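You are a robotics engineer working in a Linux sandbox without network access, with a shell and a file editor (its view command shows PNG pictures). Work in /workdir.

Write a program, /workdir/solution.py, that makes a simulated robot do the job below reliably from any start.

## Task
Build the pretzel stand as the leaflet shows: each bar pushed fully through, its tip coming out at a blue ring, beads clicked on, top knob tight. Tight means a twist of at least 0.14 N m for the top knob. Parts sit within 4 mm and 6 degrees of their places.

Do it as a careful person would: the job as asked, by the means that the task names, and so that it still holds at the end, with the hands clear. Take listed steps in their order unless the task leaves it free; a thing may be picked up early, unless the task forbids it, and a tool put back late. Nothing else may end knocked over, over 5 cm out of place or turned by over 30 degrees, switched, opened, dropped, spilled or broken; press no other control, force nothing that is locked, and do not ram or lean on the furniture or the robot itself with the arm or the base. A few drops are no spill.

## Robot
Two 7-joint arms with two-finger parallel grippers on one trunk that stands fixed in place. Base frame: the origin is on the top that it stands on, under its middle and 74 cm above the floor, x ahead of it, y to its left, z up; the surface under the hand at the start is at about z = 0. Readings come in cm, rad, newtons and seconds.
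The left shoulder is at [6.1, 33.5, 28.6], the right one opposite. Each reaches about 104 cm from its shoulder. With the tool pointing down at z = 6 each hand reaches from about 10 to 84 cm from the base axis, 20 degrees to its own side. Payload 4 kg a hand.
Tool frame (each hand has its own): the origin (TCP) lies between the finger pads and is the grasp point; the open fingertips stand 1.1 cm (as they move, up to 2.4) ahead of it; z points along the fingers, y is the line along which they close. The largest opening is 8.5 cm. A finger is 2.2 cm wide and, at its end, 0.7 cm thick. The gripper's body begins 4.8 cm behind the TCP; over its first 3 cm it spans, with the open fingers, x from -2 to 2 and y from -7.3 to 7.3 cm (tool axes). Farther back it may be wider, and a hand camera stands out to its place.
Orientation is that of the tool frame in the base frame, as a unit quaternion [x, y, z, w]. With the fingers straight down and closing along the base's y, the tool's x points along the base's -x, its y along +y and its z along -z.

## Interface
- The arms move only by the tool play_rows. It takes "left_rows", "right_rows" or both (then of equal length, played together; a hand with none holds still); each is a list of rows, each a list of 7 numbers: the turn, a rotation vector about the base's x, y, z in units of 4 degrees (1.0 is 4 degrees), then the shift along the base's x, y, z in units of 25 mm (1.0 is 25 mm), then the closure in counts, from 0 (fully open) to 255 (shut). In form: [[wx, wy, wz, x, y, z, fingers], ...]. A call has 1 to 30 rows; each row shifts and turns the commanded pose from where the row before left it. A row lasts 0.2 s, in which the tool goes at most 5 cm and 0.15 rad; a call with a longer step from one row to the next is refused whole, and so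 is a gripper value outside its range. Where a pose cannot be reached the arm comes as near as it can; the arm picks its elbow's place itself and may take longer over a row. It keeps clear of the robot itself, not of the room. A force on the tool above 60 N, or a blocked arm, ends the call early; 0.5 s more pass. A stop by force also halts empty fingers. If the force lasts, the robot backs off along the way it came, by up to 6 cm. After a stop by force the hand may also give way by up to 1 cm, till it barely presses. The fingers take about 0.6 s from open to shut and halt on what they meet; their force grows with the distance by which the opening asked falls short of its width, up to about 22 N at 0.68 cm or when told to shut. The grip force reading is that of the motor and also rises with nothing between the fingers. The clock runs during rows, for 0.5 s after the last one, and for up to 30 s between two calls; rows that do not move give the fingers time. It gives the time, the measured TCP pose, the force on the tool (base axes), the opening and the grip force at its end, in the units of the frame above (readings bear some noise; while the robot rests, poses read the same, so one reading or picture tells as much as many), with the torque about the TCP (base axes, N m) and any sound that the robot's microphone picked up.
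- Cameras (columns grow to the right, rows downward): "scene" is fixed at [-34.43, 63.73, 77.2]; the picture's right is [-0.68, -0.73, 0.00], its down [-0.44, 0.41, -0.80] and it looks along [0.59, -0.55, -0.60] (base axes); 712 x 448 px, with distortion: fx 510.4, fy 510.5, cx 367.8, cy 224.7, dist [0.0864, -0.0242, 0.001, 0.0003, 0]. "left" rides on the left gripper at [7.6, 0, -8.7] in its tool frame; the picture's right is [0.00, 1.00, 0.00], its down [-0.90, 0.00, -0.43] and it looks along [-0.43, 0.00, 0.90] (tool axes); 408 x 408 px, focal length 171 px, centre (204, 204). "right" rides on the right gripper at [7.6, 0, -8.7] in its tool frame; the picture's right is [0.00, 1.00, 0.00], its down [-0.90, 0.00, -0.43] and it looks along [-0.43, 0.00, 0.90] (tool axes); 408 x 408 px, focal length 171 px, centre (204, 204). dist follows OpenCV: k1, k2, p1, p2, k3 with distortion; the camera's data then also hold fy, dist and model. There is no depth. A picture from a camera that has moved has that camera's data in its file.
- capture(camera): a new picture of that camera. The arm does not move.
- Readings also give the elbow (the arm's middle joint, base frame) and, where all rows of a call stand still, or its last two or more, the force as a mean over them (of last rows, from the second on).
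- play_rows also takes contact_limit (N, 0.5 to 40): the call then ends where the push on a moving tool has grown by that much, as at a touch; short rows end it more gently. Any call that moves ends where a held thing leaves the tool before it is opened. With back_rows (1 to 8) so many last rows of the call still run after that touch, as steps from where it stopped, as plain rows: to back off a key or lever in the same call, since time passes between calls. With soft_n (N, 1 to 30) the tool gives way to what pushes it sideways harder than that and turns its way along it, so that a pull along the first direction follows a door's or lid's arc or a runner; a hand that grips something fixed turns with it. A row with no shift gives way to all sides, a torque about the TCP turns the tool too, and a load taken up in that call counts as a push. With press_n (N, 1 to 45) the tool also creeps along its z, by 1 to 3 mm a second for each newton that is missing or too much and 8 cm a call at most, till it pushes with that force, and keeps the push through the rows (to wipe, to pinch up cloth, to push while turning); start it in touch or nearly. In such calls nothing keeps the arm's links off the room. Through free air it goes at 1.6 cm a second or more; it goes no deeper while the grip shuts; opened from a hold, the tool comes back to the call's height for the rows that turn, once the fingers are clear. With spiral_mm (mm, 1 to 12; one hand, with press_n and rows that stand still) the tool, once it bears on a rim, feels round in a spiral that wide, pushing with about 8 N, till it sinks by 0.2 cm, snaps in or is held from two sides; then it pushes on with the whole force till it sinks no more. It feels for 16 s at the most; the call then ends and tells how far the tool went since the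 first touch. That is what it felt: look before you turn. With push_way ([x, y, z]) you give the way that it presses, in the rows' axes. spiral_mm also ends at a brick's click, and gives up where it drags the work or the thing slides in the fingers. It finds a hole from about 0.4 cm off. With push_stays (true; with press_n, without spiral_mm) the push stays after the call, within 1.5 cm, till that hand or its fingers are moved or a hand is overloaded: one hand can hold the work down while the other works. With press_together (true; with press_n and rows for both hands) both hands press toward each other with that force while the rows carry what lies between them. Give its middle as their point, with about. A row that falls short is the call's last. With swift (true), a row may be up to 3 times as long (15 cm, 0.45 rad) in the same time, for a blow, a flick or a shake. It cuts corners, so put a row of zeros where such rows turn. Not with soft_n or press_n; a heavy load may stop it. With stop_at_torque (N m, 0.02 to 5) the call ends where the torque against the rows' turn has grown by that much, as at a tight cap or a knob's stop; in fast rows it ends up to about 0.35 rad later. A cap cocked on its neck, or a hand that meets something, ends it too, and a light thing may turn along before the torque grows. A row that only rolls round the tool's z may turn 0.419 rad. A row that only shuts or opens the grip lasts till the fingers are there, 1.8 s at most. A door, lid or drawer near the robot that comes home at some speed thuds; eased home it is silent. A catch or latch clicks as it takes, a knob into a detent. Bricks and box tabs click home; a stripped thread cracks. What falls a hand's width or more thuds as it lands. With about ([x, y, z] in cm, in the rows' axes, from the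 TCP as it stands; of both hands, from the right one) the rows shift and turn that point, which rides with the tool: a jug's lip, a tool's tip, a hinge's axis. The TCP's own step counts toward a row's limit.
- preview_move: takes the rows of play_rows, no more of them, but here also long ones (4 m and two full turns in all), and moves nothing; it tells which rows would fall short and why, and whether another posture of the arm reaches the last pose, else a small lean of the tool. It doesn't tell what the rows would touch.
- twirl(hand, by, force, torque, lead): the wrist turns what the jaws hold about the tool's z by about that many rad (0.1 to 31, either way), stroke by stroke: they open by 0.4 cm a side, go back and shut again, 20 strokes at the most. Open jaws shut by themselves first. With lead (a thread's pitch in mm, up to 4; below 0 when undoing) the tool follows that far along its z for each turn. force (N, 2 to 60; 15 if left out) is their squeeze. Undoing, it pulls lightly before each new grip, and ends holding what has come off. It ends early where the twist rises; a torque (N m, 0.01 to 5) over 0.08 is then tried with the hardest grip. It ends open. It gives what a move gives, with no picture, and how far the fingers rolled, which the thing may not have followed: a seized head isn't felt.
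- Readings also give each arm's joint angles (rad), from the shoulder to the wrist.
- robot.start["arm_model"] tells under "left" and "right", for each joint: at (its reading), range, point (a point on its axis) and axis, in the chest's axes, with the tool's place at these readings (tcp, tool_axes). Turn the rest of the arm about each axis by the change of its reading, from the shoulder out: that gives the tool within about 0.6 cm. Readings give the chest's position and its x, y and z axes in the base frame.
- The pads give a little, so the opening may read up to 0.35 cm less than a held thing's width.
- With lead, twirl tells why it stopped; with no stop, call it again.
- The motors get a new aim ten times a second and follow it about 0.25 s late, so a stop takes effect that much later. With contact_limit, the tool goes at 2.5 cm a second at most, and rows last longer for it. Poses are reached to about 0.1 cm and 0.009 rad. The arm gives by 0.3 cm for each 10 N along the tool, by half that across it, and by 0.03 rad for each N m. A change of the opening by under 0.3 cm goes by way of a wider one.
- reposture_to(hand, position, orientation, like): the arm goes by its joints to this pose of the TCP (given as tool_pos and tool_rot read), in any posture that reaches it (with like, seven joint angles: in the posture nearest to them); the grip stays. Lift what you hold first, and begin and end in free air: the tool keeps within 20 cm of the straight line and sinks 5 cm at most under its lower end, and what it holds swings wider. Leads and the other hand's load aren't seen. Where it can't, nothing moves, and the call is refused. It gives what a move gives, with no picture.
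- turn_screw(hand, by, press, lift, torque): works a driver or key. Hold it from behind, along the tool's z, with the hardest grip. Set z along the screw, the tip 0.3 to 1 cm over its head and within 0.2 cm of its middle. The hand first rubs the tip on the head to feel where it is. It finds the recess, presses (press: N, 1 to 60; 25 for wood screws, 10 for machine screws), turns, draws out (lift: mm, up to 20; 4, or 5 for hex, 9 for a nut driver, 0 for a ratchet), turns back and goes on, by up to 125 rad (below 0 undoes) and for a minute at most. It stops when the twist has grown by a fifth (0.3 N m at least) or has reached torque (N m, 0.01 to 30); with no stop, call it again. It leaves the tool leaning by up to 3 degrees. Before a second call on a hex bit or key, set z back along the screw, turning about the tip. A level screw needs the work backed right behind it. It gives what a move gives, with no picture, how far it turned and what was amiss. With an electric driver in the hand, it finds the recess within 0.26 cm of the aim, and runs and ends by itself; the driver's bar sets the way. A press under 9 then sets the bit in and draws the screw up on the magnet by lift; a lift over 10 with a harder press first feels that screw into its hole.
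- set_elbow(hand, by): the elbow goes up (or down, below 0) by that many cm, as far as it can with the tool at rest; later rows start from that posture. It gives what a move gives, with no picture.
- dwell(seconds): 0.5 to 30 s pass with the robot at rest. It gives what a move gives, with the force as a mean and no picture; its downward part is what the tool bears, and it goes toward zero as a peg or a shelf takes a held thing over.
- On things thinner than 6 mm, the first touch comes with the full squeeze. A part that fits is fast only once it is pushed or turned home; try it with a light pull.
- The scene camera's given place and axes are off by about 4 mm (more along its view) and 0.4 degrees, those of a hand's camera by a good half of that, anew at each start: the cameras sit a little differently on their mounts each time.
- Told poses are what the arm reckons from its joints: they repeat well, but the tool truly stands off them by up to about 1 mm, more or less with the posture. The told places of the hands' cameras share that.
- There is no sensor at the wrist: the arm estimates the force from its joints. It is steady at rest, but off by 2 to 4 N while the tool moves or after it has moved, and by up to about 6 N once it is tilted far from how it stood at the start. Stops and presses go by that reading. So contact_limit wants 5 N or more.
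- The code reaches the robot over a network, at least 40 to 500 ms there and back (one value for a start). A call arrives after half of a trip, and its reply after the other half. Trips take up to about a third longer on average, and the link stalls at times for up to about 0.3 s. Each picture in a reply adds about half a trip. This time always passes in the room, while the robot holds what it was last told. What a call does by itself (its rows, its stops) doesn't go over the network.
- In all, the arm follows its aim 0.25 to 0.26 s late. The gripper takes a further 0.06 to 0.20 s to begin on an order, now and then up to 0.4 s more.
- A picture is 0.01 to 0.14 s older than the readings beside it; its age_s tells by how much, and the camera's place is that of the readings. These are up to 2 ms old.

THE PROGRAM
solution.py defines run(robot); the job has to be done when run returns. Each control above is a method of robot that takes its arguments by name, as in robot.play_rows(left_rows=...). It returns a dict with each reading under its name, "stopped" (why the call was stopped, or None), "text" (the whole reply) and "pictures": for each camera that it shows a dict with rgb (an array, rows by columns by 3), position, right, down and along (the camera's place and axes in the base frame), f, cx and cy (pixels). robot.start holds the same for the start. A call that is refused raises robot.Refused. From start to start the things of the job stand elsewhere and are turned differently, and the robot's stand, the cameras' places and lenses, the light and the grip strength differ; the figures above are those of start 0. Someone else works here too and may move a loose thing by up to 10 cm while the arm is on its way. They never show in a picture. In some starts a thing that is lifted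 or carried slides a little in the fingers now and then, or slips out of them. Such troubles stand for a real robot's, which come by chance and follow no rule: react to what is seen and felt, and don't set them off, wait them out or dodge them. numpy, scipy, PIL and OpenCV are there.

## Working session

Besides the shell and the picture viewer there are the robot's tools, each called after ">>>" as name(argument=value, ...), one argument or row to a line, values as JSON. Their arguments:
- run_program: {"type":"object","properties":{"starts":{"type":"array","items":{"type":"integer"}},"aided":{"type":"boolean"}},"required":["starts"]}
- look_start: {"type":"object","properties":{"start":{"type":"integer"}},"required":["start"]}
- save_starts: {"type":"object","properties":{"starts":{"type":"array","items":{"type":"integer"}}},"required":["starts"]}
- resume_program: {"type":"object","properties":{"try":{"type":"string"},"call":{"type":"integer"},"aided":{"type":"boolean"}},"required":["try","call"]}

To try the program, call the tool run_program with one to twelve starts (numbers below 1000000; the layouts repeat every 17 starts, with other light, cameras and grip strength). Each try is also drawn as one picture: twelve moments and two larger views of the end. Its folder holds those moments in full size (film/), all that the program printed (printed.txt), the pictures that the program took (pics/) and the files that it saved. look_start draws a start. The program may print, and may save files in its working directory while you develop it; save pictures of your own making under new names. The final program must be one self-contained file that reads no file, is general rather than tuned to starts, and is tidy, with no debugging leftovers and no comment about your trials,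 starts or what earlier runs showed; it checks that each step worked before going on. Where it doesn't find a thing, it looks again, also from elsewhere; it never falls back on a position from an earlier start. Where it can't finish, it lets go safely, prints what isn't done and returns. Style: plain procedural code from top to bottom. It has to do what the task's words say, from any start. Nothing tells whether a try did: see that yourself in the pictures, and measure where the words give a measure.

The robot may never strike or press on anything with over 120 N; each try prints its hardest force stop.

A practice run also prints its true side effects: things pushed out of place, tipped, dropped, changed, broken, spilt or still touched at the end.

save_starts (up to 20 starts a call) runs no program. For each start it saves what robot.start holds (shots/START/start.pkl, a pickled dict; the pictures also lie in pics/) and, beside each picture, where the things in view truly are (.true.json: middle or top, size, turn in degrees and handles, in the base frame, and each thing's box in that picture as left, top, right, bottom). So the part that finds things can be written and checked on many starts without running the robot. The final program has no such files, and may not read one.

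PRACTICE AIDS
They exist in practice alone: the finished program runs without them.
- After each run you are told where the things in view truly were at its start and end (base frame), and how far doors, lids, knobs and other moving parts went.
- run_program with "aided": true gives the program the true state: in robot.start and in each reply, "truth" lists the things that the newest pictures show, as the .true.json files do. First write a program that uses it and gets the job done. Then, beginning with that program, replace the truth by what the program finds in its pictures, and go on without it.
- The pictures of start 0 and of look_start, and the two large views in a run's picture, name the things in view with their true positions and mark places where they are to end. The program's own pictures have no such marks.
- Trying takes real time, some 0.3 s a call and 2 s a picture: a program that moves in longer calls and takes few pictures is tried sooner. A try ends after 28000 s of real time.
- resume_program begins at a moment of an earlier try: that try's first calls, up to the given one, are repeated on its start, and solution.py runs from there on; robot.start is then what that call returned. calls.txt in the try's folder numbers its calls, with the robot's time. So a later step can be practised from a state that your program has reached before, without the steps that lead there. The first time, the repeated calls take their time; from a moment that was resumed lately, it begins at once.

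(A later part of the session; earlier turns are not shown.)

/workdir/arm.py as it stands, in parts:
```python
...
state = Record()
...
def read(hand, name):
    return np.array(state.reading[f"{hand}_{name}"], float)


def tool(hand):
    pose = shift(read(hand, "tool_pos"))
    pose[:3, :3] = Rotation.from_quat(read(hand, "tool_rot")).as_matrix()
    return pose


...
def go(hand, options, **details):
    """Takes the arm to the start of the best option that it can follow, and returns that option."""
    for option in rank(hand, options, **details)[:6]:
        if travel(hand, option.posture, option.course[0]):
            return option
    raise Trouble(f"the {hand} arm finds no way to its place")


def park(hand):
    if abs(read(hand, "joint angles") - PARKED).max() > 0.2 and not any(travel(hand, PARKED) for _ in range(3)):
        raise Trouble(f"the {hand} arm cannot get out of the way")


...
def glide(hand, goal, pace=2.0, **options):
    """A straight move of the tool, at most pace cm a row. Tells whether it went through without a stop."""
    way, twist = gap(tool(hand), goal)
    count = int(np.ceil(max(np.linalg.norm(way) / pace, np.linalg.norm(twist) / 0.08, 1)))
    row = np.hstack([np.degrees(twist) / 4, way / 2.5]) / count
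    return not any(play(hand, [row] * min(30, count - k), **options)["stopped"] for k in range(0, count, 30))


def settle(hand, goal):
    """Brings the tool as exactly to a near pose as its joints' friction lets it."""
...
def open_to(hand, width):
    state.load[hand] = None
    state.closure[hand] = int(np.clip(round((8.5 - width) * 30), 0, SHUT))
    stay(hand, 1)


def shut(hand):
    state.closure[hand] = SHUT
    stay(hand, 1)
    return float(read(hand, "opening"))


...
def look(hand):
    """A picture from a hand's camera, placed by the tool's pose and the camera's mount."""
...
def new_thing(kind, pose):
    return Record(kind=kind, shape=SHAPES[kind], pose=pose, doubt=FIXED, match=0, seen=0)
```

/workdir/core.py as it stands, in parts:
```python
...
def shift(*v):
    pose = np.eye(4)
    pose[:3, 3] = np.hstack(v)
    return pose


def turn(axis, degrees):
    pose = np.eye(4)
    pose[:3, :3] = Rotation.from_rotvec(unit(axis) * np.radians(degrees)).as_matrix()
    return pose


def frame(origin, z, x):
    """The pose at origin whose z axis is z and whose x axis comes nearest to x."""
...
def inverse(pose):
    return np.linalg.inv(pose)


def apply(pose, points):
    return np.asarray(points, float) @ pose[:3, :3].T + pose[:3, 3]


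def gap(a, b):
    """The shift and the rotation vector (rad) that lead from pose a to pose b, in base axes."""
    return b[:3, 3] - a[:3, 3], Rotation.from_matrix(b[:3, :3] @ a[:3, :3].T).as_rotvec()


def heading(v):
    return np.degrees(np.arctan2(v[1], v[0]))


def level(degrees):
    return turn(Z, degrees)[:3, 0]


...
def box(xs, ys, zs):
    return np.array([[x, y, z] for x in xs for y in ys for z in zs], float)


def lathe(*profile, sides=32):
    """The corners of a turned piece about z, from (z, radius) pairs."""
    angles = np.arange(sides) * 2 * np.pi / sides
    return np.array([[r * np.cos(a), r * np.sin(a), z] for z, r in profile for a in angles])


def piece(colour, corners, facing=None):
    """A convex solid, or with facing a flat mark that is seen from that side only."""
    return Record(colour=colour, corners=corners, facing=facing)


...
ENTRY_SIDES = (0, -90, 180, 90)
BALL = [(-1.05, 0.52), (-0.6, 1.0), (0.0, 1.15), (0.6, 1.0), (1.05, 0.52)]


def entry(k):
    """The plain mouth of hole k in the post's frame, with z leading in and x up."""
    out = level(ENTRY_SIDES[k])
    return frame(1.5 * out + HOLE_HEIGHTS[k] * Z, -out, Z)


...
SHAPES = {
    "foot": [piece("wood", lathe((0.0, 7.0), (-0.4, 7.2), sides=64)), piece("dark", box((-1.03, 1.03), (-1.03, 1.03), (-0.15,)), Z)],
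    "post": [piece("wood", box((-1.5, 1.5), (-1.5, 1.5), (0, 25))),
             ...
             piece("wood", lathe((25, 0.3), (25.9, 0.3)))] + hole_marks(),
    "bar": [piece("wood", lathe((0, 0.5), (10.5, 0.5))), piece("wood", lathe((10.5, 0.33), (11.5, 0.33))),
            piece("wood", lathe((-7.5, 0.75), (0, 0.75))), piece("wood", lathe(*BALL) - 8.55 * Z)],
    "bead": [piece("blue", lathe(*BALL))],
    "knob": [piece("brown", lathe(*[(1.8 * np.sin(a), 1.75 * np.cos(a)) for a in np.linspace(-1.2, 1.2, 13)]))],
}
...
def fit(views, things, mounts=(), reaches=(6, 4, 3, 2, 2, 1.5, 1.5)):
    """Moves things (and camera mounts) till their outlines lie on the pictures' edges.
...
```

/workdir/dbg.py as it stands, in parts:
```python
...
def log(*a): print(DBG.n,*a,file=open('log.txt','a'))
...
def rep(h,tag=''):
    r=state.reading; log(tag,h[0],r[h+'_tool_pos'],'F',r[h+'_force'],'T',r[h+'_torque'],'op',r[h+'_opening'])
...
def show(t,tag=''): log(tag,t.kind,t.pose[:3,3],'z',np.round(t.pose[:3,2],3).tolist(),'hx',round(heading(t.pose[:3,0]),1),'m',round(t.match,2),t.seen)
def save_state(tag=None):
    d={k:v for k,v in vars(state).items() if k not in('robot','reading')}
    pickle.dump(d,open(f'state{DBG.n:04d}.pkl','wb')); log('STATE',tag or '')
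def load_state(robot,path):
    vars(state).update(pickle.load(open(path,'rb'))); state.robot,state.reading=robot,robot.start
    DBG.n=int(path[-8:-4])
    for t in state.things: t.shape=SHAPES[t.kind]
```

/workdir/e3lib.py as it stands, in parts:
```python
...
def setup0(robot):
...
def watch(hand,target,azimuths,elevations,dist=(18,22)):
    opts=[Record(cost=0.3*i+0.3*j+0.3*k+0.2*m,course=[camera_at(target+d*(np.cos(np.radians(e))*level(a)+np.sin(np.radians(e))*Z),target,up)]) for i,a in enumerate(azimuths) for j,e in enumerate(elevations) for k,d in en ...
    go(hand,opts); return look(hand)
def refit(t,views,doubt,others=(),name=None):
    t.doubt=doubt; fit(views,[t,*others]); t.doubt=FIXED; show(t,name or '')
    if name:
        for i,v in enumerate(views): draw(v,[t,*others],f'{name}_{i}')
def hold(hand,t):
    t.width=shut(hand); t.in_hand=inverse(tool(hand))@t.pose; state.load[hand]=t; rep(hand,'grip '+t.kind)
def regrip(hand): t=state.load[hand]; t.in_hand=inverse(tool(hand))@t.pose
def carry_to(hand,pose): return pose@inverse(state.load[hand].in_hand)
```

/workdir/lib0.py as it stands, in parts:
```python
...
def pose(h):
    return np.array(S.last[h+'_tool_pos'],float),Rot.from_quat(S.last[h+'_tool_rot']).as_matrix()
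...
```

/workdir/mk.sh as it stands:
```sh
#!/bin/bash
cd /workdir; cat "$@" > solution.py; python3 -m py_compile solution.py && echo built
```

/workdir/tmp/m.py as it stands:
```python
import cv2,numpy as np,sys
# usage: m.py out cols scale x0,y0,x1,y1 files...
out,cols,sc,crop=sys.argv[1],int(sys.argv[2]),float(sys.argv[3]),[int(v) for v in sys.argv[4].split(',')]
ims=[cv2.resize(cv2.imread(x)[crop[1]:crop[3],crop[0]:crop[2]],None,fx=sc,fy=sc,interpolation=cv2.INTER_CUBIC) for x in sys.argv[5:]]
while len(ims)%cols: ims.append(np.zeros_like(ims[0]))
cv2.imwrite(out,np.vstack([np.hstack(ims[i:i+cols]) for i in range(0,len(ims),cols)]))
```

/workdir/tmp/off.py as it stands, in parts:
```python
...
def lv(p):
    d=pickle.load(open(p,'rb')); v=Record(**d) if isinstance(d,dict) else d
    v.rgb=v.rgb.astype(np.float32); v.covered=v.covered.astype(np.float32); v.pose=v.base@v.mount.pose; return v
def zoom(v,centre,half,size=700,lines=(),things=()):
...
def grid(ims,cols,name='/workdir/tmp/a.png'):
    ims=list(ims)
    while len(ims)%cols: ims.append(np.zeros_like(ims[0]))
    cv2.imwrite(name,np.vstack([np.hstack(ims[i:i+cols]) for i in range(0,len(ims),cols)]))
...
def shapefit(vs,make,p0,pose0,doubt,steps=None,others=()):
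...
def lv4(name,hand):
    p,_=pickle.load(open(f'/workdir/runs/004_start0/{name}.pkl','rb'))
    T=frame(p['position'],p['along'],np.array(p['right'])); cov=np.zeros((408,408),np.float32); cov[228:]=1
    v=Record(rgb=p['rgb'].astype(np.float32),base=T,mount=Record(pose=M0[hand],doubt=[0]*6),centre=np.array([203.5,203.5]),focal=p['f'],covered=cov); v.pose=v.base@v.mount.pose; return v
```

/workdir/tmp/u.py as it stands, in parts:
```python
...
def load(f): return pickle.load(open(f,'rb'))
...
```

View /workdir/tmp/a.png

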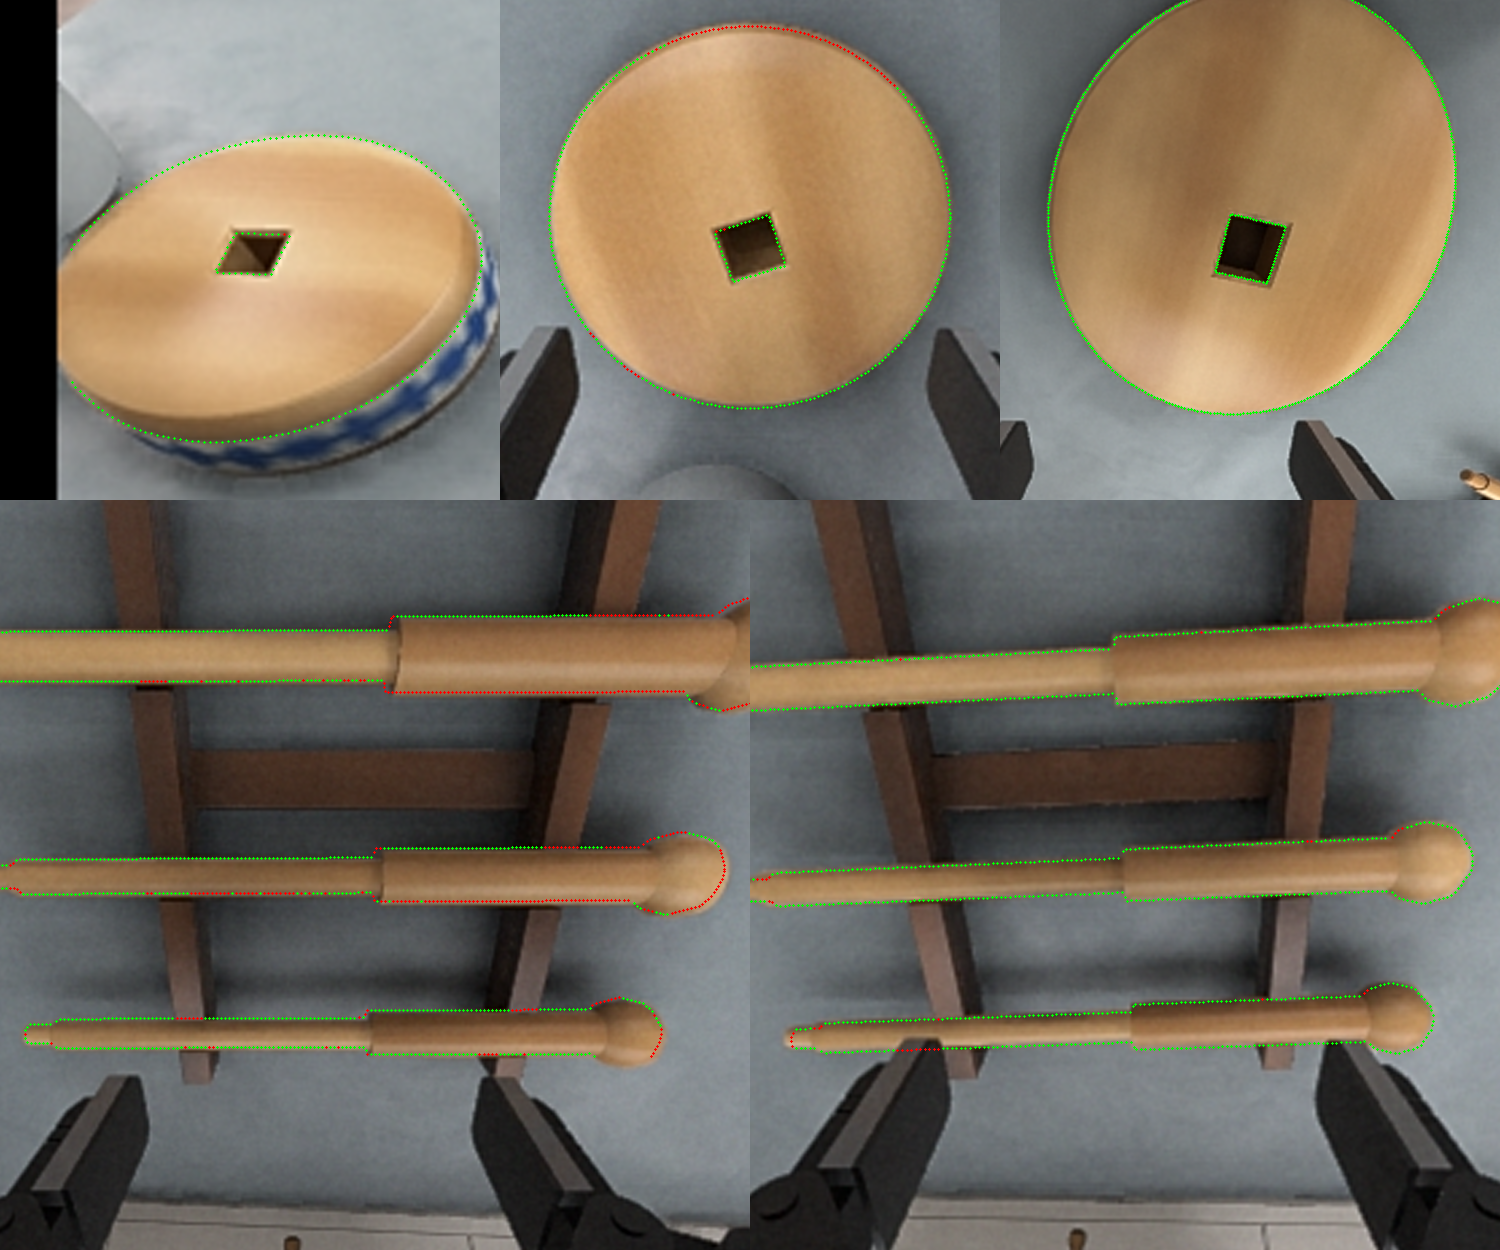

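```bash
cd /workdir && cat > tmp/t.py <<'E'
exec(open('/workdir/tmp/off.py').read())
b=level(-87)
vb=[lv(f'runs/009_start0/rest{k}.pkl') for k in range(3)]
for v in vb: v.covered[225:]=1
mk=lambda p:[piece("wood", lathe((0, p[0]), (p[1], p[0]))), piece("wood", lathe((p[1], p[2]), (p[3], p[2]))),piece("wood", lathe((-7.5, p[4]), (0, p[4]))), piece("wood", lathe(*[(p[5]*np.sin(a),p[6]*np.cos(a)) for a in np.linspace(-1.4,1.4,11)]) - p[7] * Z)]
ims=[]
for x,y in ((25.7,25.5),(30.9,25.8)):
    t=shapefit(vb,mk,np.array([.5,10.5,.33,11.5,.75,1.15,1.15,8.5]),frame(np.array([x,y,2.0])-0.95*b,b,Z),[.2,.5,.5,3,1,0]); print(t.pose[:3,2])
    ims+=[zoom(vb[2],apply(t.pose,[0,0,10.5]),1.8,375,things=[t]),zoom(vb[1],apply(t.pose,[0,0,-8.5]),2.2,375,things=[t])]
vs=[lv(f'runs/010_start0/v{n:04d}.pkl') for n in (7,13)]
mk=lambda p:[piece('blue',lathe((-1.05,p[0]),(-p[1],p[2]),(0,p[3]),(p[1],p[2]),(1.05,p[4])))]
t=shapefit(vs,mk,np.array([.52,.6,1,1.15,.52]),shift(31.1,-10.7,1.05),[.5,.5,0,0,0,0]); ims+=[zoom(v,t.pose[:3,3],2,375,things=[t]) for v in vs]
v=lv4('bead0','right'); t.doubt=[.5,.5,0,0,0,0]; fit([v],[t]); print(t.pose[:3,3],t.match); ims.append(zoom(v,t.pose[:3,3],2,375,things=[t]))
v=lv4('knob0','right'); t=new_thing('knob',shift(35.6,-31.7,1.8)); t.doubt=[.5,.5,0,0,0,0]; fit([v],[t]); print(t.pose[:3,3],t.match); ims.append(zoom(v,t.pose[:3,3],3,375,things=[t]))
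grid(ims,4)
E
python3 tmp/t.py
```

```text
[ 0.48 10.45  0.29 11.58  0.74  1.24  1.14  8.51] pose [25.68 26.42  2.47] 92.86 cost 0.575 from 0.739 med 0.21 match 0.94
[ 0.05 -1.    0.03]
[ 0.5  10.49  0.32 11.48  0.76  1.23  1.14  8.41] pose [30.85 26.78  2.07] -87.05 cost 0.591 from 0.652 med 0.24 match 0.99
[ 0.05 -1.   -0.01]
[0.59 0.56 1.01 1.1  0.48] pose [ 31.05 -10.7    1.05] -0.0 cost 0.559 from 0.835 med 0.15 match 0.96
[ 31.08 -10.79   1.05] 0.9615384615384616
[ 35.72 -31.87   1.8 ] 0.4117647058823529
```

View /workdir/tmp/a.png

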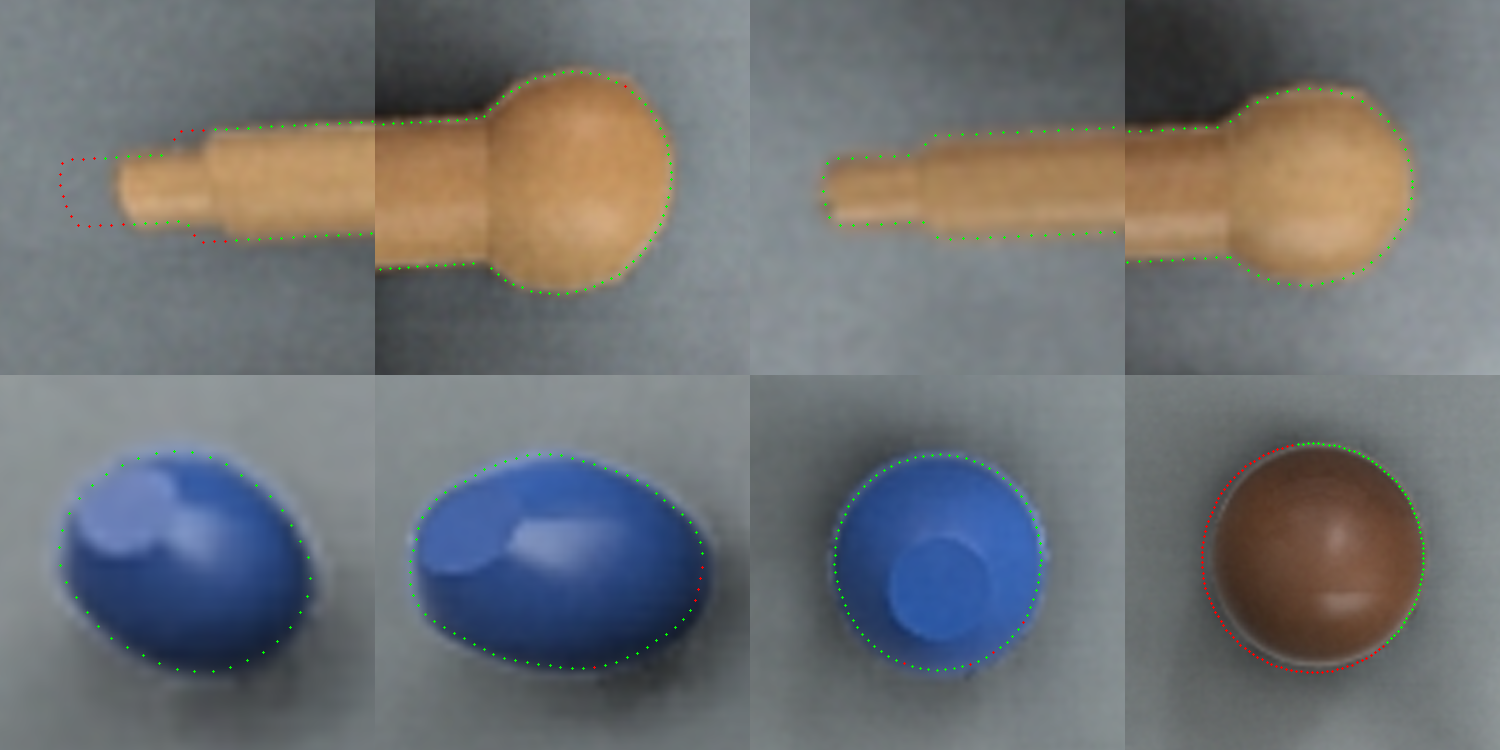

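```bash
cd /workdir && python3 - <<'E'
s=open('core.py').read()
s=s.replace('''[piece("wood", lathe((0.0, 7.0), (-0.4, 7.2), sides=64)), piece("dark", box((-1.03, 1.03), (-1.03, 1.03), (-0.15,)), Z)],''','''[piece("wood", lathe((0, 6.3), (-0.47, 7.27), (-0.83, 7.46), (-1.26, 7.5), sides=64)),
             piece("dark", box((-1.03, 1.03), (-1.03, 1.03), (-0.13,)), Z)],''')
s=s.replace('''piece("wood", lathe((10.5, 0.33), (11.5, 0.33))),''','''piece("wood", lathe((10.5, 0.32), (11.5, 0.32))),''')
s=s.replace('''piece("wood", lathe(*BALL) - 8.55 * Z)],''','''piece("wood", ovoid(1.14, 1.23) - 8.42 * Z)],''')
s=s.replace('''"bead": [piece("blue", lathe(*BALL))],''','''"bead": [piece("blue", lathe((-1.05, 0.59), (-0.56, 1.01), (0, 1.11), (0.56, 1.01), (1.05, 0.49)))],''')
s=s.replace('''lathe(*[(1.8 * np.sin(a), 1.75 * np.cos(a)) for a in np.linspace(-1.2, 1.2, 13)]))],''','''ovoid(1.63, 1.8))],''')
s=s.replace('''BALL = [(-1.05, 0.52), (-0.6, 1.0), (0.0, 1.15), (0.6, 1.0), (1.05, 0.52)]\n''','')
s=s.replace('''def piece(''','''def ovoid(radius, half_length):
    return lathe(*[(half_length * np.sin(a), radius * np.cos(a)) for a in np.linspace(-1.4, 1.4, 11)])


def piece(''')
open('core.py','w').write(s)
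E
cat > e3.py <<'E'
def run(robot):
    setup0(robot); foot,post=state.foot,state.post; h='right'
    park('left')
    G=frame([1.3,0,6],[-1,0,-1],[1,0,-1])
    go(h,[Record(cost=0,course=[post.pose@G@shift(0,0,-9),post.pose@G])],ignore=[post],opening=5.5)
    open_to(h,5.5)
    refit(post,[look(h)],[0,.5,.5,2,0,0])
    glide(h,post.pose@G@shift(0,0,-1.5)); settle(h,post.pose@G); hold(h,post)
    glide(h,shift(0,0,12)@tool(h))
    refit(post,[look(h)],[.2,.05,.2,.5,1,.5],name='p1'); regrip(h); log(inverse(post.in_hand))
    site=frame([36,0,3],Z,-Y)
    opts=[]
    for k in range(4):
        S=foot.pose@turn(Z,90*k)
        opts.append(Record(cost=3*abs(gap(S,site)[1][2]),S=S,course=[carry_to(h,shift(0,0,z)@S) for z in (7,0)]))
    o=go(h,opts,ignore=[foot]); log('yaw',heading(o.S[:3,0]))
    foot.pose=o.S
    refit(foot,[look(h)],[.3,.3,0,0,0,3],[post],name='f1')
    settle(h,carry_to(h,shift(0,0,3)@foot.pose))
    vs=[look(h)]
    refit(foot,vs,[.2,.2,0,0,0,2],[post],name='f2'); S=foot.pose
    settle(h,carry_to(h,shift(0,0,2.6)@S)); rep(h)
    glide(h,carry_to(h,S),0.5,contact_limit=8); rep(h,'in'); show(post)
    for k in (1,2,3,4):
        w,t=gap(S,site); T=shift(w*k/4+[0,0,0.03])@S@turn(Z,np.degrees(t[2])*k/4)
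        glide(h,carry_to(h,T),1.0); rep(h,'drag'); show(post)
    foot.pose=post.pose.copy()
    refit(foot,[look(h)],[.5,.5,0,0,0,0],[post],name='f3')
    open_to(h,5.5); glide(h,tool(h)@shift(0,0,-7))
    save_state()
    v=watch('left',post.pose[:3,3]+10*Z,[140,120,160,90],[30,45],(24,28))
    vs=[v,look(h)]
    refit(post,vs,[.5,.5,.1,1,1,3],[foot],name='p4'); refit(foot,vs,[.5,.5,0,0,0,0],[post])
    save_state()
E
./mk.sh core.py arm.py dbg.py e3lib.py e3.py
```

```text
built
```

>>> run_program(
  starts=[0],
  aided=true,
)

```text
start 0: the program crashed; ended at 29 s after 13 calls; force stops 0; side effects: none; picture: runs/011_start0/film.png
truly, at the start (base frame, cm): round foot middle [17.7, -1.7, 1.5], turned -162.0 degrees; square post middle [47.1, -15.6, 1.5], turned -71.0 degrees; hanging bar middle [20.7, 25.3, 2.0], turned -177.0 degrees; hanging bar middle [25.7, 25.5, 2.0], turned 3.0 degrees; hanging bar middle [30.9, 25.8, 2.0], turned 3.0 degrees; hanging bar middle [36.1, 26.0, 2.0], turned 3.0 degrees; end bead middle [31.1, -10.7, 1.1], turned 108.0 degrees; end bead middle [20.5, -30.7, 1.1], turned 48.0 degrees; end bead middle [12.7, -24.9, 1.1], turned 81.0 degrees; end bead middle [14.6, -34.6, 1.1], turned -177.0 degrees; top knob middle [35.6, -31.7, 1.8], turned -75.0 degrees; leaflet middle [56.2, 36.7, 13.3], turned -91.0 degrees; bar rest middle [28.4, 26.1, 1.0], turned -87.0 degrees
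truly, at the end (base frame, cm): round foot middle [17.7, -1.7, 1.5], turned -162.0 degrees; square post middle [35.0, -11.2, 1.5], turned -69.0 degrees; hanging bar middle [20.7, 25.3, 2.0], turned -177.0 degrees; hanging bar middle [25.7, 25.5, 2.0], turned 3.0 degrees; hanging bar middle [30.9, 25.8, 2.0], turned 3.0 degrees; hanging bar middle [36.1, 26.0, 2.0], turned 3.0 degrees; end bead middle [31.1, -10.7, 1.1], turned 108.0 degrees; end bead middle [20.5, -30.7, 1.1], turned 48.0 degrees; end bead middle [12.7, -24.9, 1.1], turned 81.0 degrees; end bead middle [14.6, -34.6, 1.1], turned -177.0 degrees; top knob middle [35.6, -31.7, 1.8], turned -75.0 degrees; bar rest middle [28.4, 26.1, 1.0], turned -87.0 degrees
Traceback (most recent call last):
  File "solution.py", line 668, in run
    o=go(h,opts,ignore=[foot]); log('yaw',heading(o.S[:3,0]))
  File "solution.py", line 489, in go
    if travel(hand, option.posture, option.course[0]):
       ~~~~~~^^^^^^^^^^^^^^^^^^^^^^^^^^^^^^^^^^^^^^^^
  File "solution.py", line 480, in travel
    check_load(hand)
    ~~~~~~~~~~^^^^^^
  File "solution.py", line 542, in check_load
    raise Trouble(f"the {load.kind} slipped out of the {hand} hand")
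<run_path>.Trouble: the post slipped out of the right hand
```

```bash
cd /workdir && cat runs/011_start0/log.txt;  python3 tmp/m.py tmp/a.png 3 0.6 0,0,816,816 runs/011_start0/{p1_0,f1_0,f2_0,f3_0,p4_0,p4_1}.png
```

```text
7  post [42.84 -4.45  1.5 ] z [0.356, -0.934, 0.0] hx 112.6 m 0.99 261
10 grip post r [44.91, -10.09, 2.84] F [-1.7, 1.0, 3.3] T [-0.28, -0.47, 0.17] op 3.0
12 p1 post [42.82 -4.47 13.59] z [0.356, -0.934, -0.002] hx -134.9 m 1.0 99
12 [[ 0.71 -0.   -0.71  1.36]
 [-0.   -1.   -0.   -0.01]
 [-0.71  0.   -0.71  5.98]
 [ 0.    0.    0.    1.  ]]
13   ! reposture_to right {'stopped': 'stopped (right hand): the held thing left the tool; the commanded pose is now the measured one', 'stopped (right hand)': 'the held thing left the tool; the commanded pose is now the measured one'}[ WARN:0@0.025] global loadsave.cpp:275 findDecoder imread_('runs/011_start0/f1_0.png'): can't open/read file: check file path/integrity
Traceback (most recent call last):
  File "/workdir/tmp/m.py", line 4, in <module>
    ims=[cv2.resize(cv2.imread(x)[crop[1]:crop[3],crop[0]:crop[2]],None,fx=sc,fy=sc,interpolation=cv2.INTER_CUBIC) for x in sys.argv[5:]]
                    ~~~~~~~~~~~~~^^^^^^^^^^^^^^^^^^^^^^^^^^^^^^^^^
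TypeError: 'NoneType' object is not subscriptable
```

```bash
cd /workdir && cut -c1-220 runs/011_start0/calls.log | tail -5; ls runs/011_start0/film; python3 tmp/m.py tmp/a.png 2 1.3 200,0,712,350 $(ls runs/011_start0/film/* | tail -6 | head -4)
```

```text
8 play play_rows r 19.1 [45.38, -11.08, 3.83] F [-2.1, -0.6, 2.2] T [-0.22, -0.66, -0.08] op 5.52 q [-0.05, 0.93, -0.11, 1.77, -0.84, 0.95, 2.58]  
9 play play_rows r 20.2 [44.93, -10.09, 2.81] F [-1.8, 0.0, 1.1] T [-0.15, -0.53, 0.11] op 5.52 q [-0.04, 0.95, -0.13, 1.78, -0.86, 0.91, 2.59]  
10 play play_rows r 22.1 [44.91, -10.09, 2.84] F [-1.7, 1.0, 3.3] T [-0.28, -0.47, 0.17] op 3.0 q [-0.03, 0.94, -0.13, 1.78, -0.86, 0.9, 2.59]  
11 play play_rows r 24.1 [44.95, -10.06, 14.94] F [-2.2, -0.4, 0.7] T [-0.32, -0.48, -0.12] op 3.0 q [-0.0, 0.69, -0.08, 1.76, -0.79, 1.12, 2.39]  
13 travel reposture_to r 28.4 [35.61, -3.92, 14.92] F [-0.4, 0.9, 1.1] T [-0.25, -0.26, 0.11] op 0.0 q [0.26, 0.71, -0.08, 1.71, -0.64, 1.24, 1.46]  {'stopped': 'stopped (right hand): the held thing left the tool; the co
00_0s.png
01_0s.png
02_7s.png
03_7s.png
04_13s.png
05_13s.png
06_19s.png
07_19s.png
08_24s.png
09_24s.png
10_29s.png
11_29s.png
```

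View /workdir/tmp/a.png

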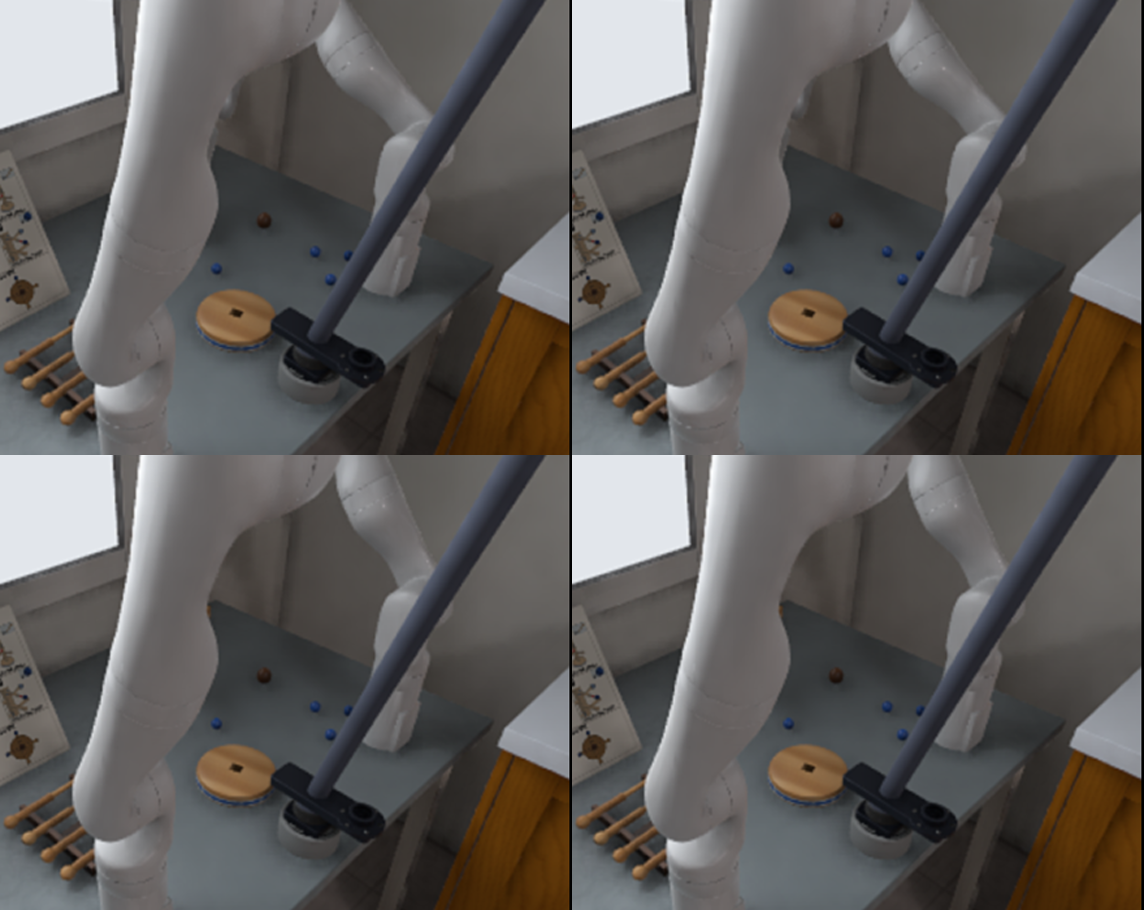

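>>> run_program(
  starts=[0],
  aided=true,
)

```text
start 0: the program ran to its end; ended at 66 s after 37 calls; force stops 0; side effects: none; picture: runs/012_start0/film.png
truly, at the start (base frame, cm): round foot middle [17.7, -1.7, 1.5], turned -162.0 degrees; square post middle [47.1, -15.6, 1.5], turned -71.0 degrees; hanging bar middle [20.7, 25.3, 2.0], turned -177.0 degrees; hanging bar middle [25.7, 25.5, 2.0], turned 3.0 degrees; hanging bar middle [30.9, 25.8, 2.0], turned 3.0 degrees; hanging bar middle [36.1, 26.0, 2.0], turned 3.0 degrees; end bead middle [31.1, -10.7, 1.1], turned 108.0 degrees; end bead middle [20.5, -30.7, 1.1], turned 48.0 degrees; end bead middle [12.7, -24.9, 1.1], turned 81.0 degrees; end bead middle [14.6, -34.6, 1.1], turned -177.0 degrees; top knob middle [35.6, -31.7, 1.8], turned -75.0 degrees; leaflet middle [56.2, 36.7, 13.3], turned -91.0 degrees; bar rest middle [28.4, 26.1, 1.0], turned -87.0 degrees
truly, at the end (base frame, cm): round foot middle [36.0, 0.0, 1.5], turned 91.0 degrees; square post middle [36.0, 0.0, 14.9], turned 90.0 degrees; hanging bar middle [20.7, 25.3, 2.0], turned -177.0 degrees; hanging bar middle [25.7, 25.5, 2.0], turned 3.0 degrees; hanging bar middle [30.9, 25.8, 2.0], turned 3.0 degrees; hanging bar middle [36.1, 26.0, 2.0], turned 3.0 degrees; end bead middle [31.1, -10.7, 1.1], turned 108.0 degrees; end bead middle [20.5, -30.7, 1.1], turned 48.0 degrees; end bead middle [12.7, -24.9, 1.1], turned 81.0 degrees; end bead middle [14.6, -34.6, 1.1], turned -177.0 degrees; top knob middle [35.6, -31.7, 1.8], turned -75.0 degrees; bar rest middle [28.4, 26.1, 1.0], turned -87.0 degrees; leaflet middle [56.2, 36.7, 13.3], turned -91.0 degrees
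```

```bash
cd /workdir && cat runs/012_start0/log.txt;  python3 tmp/m.py tmp/a.png 3 0.6 0,0,816,816 runs/012_start0/{p1_0,f1_0,f2_0,f3_0,p4_0,p4_1}.png
```

```text
7  post [42.83 -4.43  1.5 ] z [0.356, -0.934, 0.0] hx 112.0 m 1.0 261
13 grip post r [45.02, -10.03, 2.81] F [-2.4, 1.7, 4.3] T [-0.74, -0.64, 0.04] op 3.0
15 p1 post [42.88 -4.46 13.52] z [0.357, -0.934, -0.001] hx -12.2 m 1.0 99
15 [[ 0.71  0.   -0.7   1.3 ]
 [-0.   -1.   -0.   -0.  ]
 [-0.7   0.   -0.71  5.96]
 [ 0.    0.    0.    1.  ]]
18 yaw 17.999999999999986
19 f1 foot [17.68 -1.62  3.  ] z [-0.0, -0.0, 1.0] hx 17.4 m 0.96 318
23 f2 foot [17.67 -1.66  3.  ] z [0.0, -0.0, 1.0] hx 18.3 m 0.96 354
25  r [18.93, -1.22, 11.52] F [-0.2, -0.3, 0.6] T [0.07, -0.17, -0.14] op 3.0
26 in r [18.94, -1.27, 8.99] F [-2.0, 0.1, 4.7] T [-0.05, -0.44, 0.22] op 3.0
26  post [17.69 -1.69  3.03] z [0.001, 0.003, 1.0] hx 18.1 m 0.92 38
27 drag r [23.57, -1.49, 8.99] F [-2.4, -1.1, 1.6] T [-0.19, -0.33, -0.06] op 3.0
27  post [22.25 -1.26  3.04] z [0.006, -0.005, 1.0] hx -8.8 m 0.92 38
28 drag r [27.89, -1.61, 8.98] F [-1.0, -2.3, 4.0] T [-0.14, -0.37, -0.11] op 3.0
28  post [26.86 -0.85  3.01] z [-0.005, 0.001, 1.0] hx -35.7 m 0.92 38
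29 drag r [32.03, -1.58, 8.99] F [-1.6, 2.4, 3.6] T [-0.68, -0.49, 0.1] op 3.0
29  post [31.45 -0.43  3.02] z [-0.003, 0.001, 1.0] hx -62.7 m 0.92 38
30 drag r [35.96, -1.29, 8.99] F [-4.9, 0.7, 1.4] T [-0.46, -0.73, -0.21] op 3.0
30  post [35.96  0.    3.03] z [0.001, 0.002, 1.0] hx -90.2 m 0.92 38
31 f3 foot [35.96 -0.06  3.03] z [0.001, 0.002, 1.0] hx -90.2 m 0.94 332
33 STATE 
37 p4 post [35.95  0.08  3.07] z [-0.005, -0.002, 1.0] hx -89.8 m 0.9 346
37  foot [35.97 -0.07  3.03] z [0.001, 0.002, 1.0] hx -90.2 m 0.91 370
37 STATE 
```

```bash
cd /workdir && cat >> e3lib.py <<'E'
def spin(to):
    post,foot=state.post,state.foot; h='right'
    by=(to-heading(post.pose[:3,0])+180)%360-180
    opts=[]
    for a in (0,90,180,270):
      for b in (by,by-360*np.sign(by)):
        G=frame([0,0,24.5],-Z,level(a))
        opts.append(Record(cost=abs(b)/90,G=G,b=b,course=[post.pose@G@shift(0,0,-6)]+[post.pose@turn(Z,b*k/4)@G for k in range(5)]))
    o=go(h,opts,ignore=[post],opening=6); open_to(h,6)
    P=frame([*post.pose[:2,3],3],Z,post.pose[:3,0])
    glide(h,P@o.G@shift(0,0,-1)); settle(h,P@o.G); shut(h); rep(h,'top')
    for k in (1,2,3): glide(h,P@turn(Z,o.b*k/3)@o.G)
    settle(h,P@turn(Z,o.b)@o.G); rep(h,'spun')
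    post.pose=P@turn(Z,o.b); foot.pose=post.pose.copy()
    open_to(h,6); glide(h,tool(h)@shift(0,0,-6))
GB=frame([1.2,0,-3.7],[-1,0,1],[1,0,1])
E
cat > e4.py <<'E'
def run(robot):
    load_state(robot,'/workdir/runs/012_start0/state0037.pkl') if 0 else load_state(robot,STATE)
    foot,post=state.foot,state.post
    park('left'); spin(90); park('right')
    h='left'; bar=state.bars[0]
    go(h,[Record(cost=0,course=[bar.pose@GB@shift(0,0,-7),bar.pose@GB])],ignore=state.bars,opening=3.5)
    open_to(h,3.5); bar.pose=shift(0,0,0.07)@bar.pose
    refit(bar,[look(h)],[0,.4,.4,2,0,0],state.bars[1:],name='b0')
    glide(h,bar.pose@GB@shift(0,0,-1.5)); settle(h,bar.pose@GB); hold(h,bar)
    glide(h,shift(0,0,6)@tool(h))
    refit(bar,[look(h)],[.1,.1,.2,1,1,0],name='b1'); regrip(h); log(inverse(bar.in_hand))
    E=lambda d:post.pose@entry(0)@shift(0,0,d)
    go(h,[Record(cost=0,course=[carry_to(h,E(d)) for d in (-15,-8,0)])],ignore=[post])
    settle(h,carry_to(h,E(-13)))
    save_state()
    v=watch('right',apply(E(0),[0,0,-2]),[-10,-25,-40],[15,30],(18,22))
    vs=[v,look(h)]
    refit(post,vs,[.3,.3,0,.3,.3,2],[foot,bar])
    refit(bar,vs,[.2,.1,.2,1,2,0],[post,foot],name='b2'); regrip(h); log(inverse(bar.in_hand))
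    save_state()
E
python3 - <<'E'
s=open('/workdir/dbg.py').read()
s=s.replace("def load_state(robot,path):\n    vars(state).update(pickle.load(open(path,'rb')));","def load_state(robot,path):\n    import base64,zlib\n    vars(state).update(pickle.loads(zlib.decompress(base64.b64decode(path[1]))));").replace("DBG.n=int(path[-8:-4])","DBG.n=path[0]")
open('/workdir/dbg.py','w').write(s)
E
cat > st.py <<'E'
import sys,base64,zlib
p=sys.argv[1]
open('/workdir/state_.py','w').write(f"\nSTATE=({int(p[-8:-4])},{base64.b64encode(zlib.compress(open(p,'rb').read())).decode()!r})\n")
E
sed -i "s#load_state(robot,'/workdir/runs/012_start0/state0037.pkl') if 0 else ##" e4.py
python3 st.py runs/012_start0/state0037.pkl; ./mk.sh core.py arm.py dbg.py e3lib.py state_.py e4.py; tail -2 runs/012_start0/calls.txt
```

```text
built
36 65.2 s capture
37 65.5 s capture
```

>>> resume_program(
  try="runs/012_start0",
  call=37,
  aided=true,
)

```text
start 0: the program ran to its end; ended at 145 s after 41 calls; force stops 0; side effects: ps bar4 is still touched; picture: runs/013_start0/film.png
truly, at the start (base frame, cm): round foot middle [17.7, -1.7, 1.5], turned -162.0 degrees; square post middle [47.1, -15.6, 1.5], turned -71.0 degrees; hanging bar middle [20.7, 25.3, 2.0], turned -177.0 degrees; hanging bar middle [25.7, 25.5, 2.0], turned 3.0 degrees; hanging bar middle [30.9, 25.8, 2.0], turned 3.0 degrees; hanging bar middle [36.1, 26.0, 2.0], turned 3.0 degrees; end bead middle [31.1, -10.7, 1.1], turned 108.0 degrees; end bead middle [20.5, -30.7, 1.1], turned 48.0 degrees; end bead middle [12.7, -24.9, 1.1], turned 81.0 degrees; end bead middle [14.6, -34.6, 1.1], turned -177.0 degrees; top knob middle [35.6, -31.7, 1.8], turned -75.0 degrees; leaflet middle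 [56.2, 36.7, 13.3], turned -91.0 degrees; bar rest middle [28.4, 26.1, 1.0], turned -87.0 degrees
truly, at the end (base frame, cm): round foot middle [35.9, 0.0, 1.5], turned -92.0 degrees; square post middle [35.9, 0.0, 14.9], turned -91.0 degrees; hanging bar middle [20.7, 25.2, 2.0], turned -177.0 degrees; hanging bar middle [25.7, 25.5, 2.0], turned 3.0 degrees; hanging bar middle [30.9, 25.8, 2.0], turned 3.0 degrees; hanging bar middle [36.0, 13.5, 13.3], turned -6.0 degrees; end bead middle [31.1, -10.7, 1.1], turned 108.0 degrees; end bead middle [20.5, -30.7, 1.1], turned 48.0 degrees; end bead middle [12.7, -24.9, 1.1], turned 81.0 degrees; end bead middle [14.6, -34.6, 1.1], turned -177.0 degrees; top knob middle [35.6, -31.7, 1.8], turned -75.0 degrees; bar rest middle [28.3, 26.1, 1.0], turned -87.0 degrees; leaflet middle [56.2, 36.7, 13.3], turned -91.0 degrees
```

```bash
cd /workdir && cat runs/013_start0/log.txt;  python3 tmp/m.py tmp/a.png 2 0.9 0,0,816,816 runs/013_start0/{b0_0,b1_0,b2_0,b2_1}.png
```

```text
47 top r [35.93, 0.08, 27.53] F [-1.8, 0.3, 2.1] T [-0.02, -0.19, 0.05] op 3.0
51 spun r [35.92, 0.08, 27.54] F [-1.5, 0.4, 0.7] T [0.02, -0.25, 0.0] op 3.0
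61 b0 bar [36.06 26.99  2.07] z [0.049, -0.999, -0.0] hx -87.0 m 1.0 235
67 grip bar l [35.89, 30.74, 3.3] F [-1.8, -0.3, 0.9] T [0.03, -0.37, 0.46] op 1.48
69 b1 bar [36.03 27.13  7.94] z [0.043, -0.999, -0.021] hx -85.5 m 0.98 169
69 [[ 0.72 -0.   -0.69  1.27]
 [ 0.    1.   -0.    0.01]
 [ 0.69  0.    0.72 -3.68]
 [ 0.    0.    0.    1.  ]]
74 STATE 
78  post [35.89  0.08  3.  ] z [-0.003, 0.001, 1.0] hx 89.1 m 0.88 309
78 b2 bar [35.97 14.69 13.39] z [0.004, -1.0, 0.008] hx 104.9 m 0.73 146
78 [[ 0.72 -0.   -0.7   1.47]
 [ 0.    1.   -0.    0.01]
 [ 0.7   0.    0.72 -3.54]
 [ 0.    0.    0.    1.  ]]
78 STATE 
```

View /workdir/tmp/a.png

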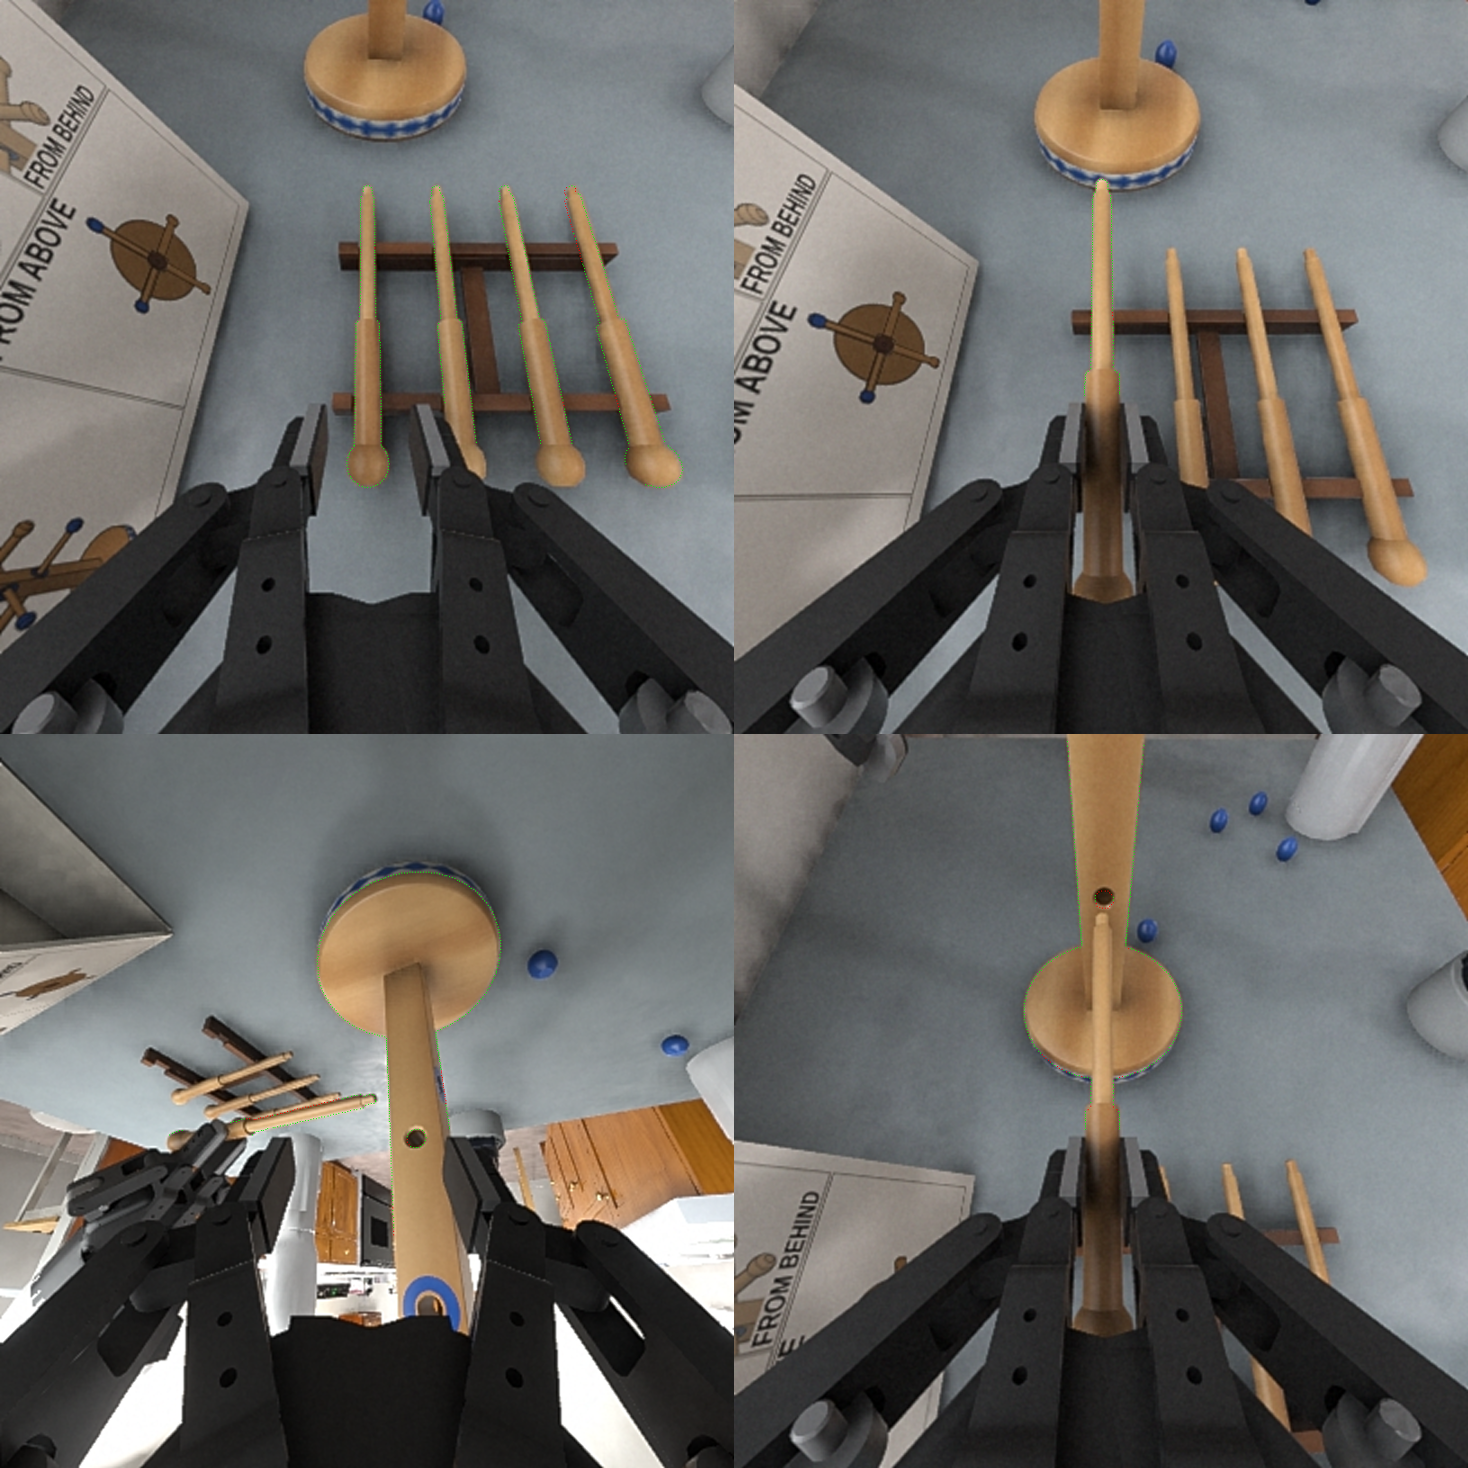

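```bash
cd /workdir && cat > e5.py <<'E'
def run(robot):
    load_state(robot,STATE); foot,post=state.foot,state.post
    h='left'; bar=state.load[h]
    def E(d):
        T=post.pose@entry(0)@shift(0,0,d); return frame(T[:3,3],T[:3,2],bar.pose[:3,0])
    bar.pose=frame(bar.pose[:3,3],bar.pose[:3,2],Z); regrip(h)
    settle(h,carry_to(h,E(-12))); rep(h); show(bar)
    for d in (-11,-10,-8,-4,-1,0,0.3):
        glide(h,carry_to(h,E(d)),0.5,contact_limit=8); rep(h,f'd {d}'); show(bar)
        v=look('right')
        if d in(-10,-4,0.3):
            p=new_thing('post',post.pose.copy()); b=new_thing('bar',bar.pose.copy())
            refit(p,[v],[0,.3,0,1,0,0],[foot,b]);  refit(b,[v],[.2,0,.2,0,2,0],[foot,p],name=f'i{d}')
        if d==0: save_state()
    save_state()
E
python3 st.py runs/013_start0/state0078.pkl; ./mk.sh core.py arm.py dbg.py e3lib.py state_.py e5.py; tail -2 runs/013_start0/calls.txt
```

```text
built
77 144.4 s capture
78 144.8 s capture
```

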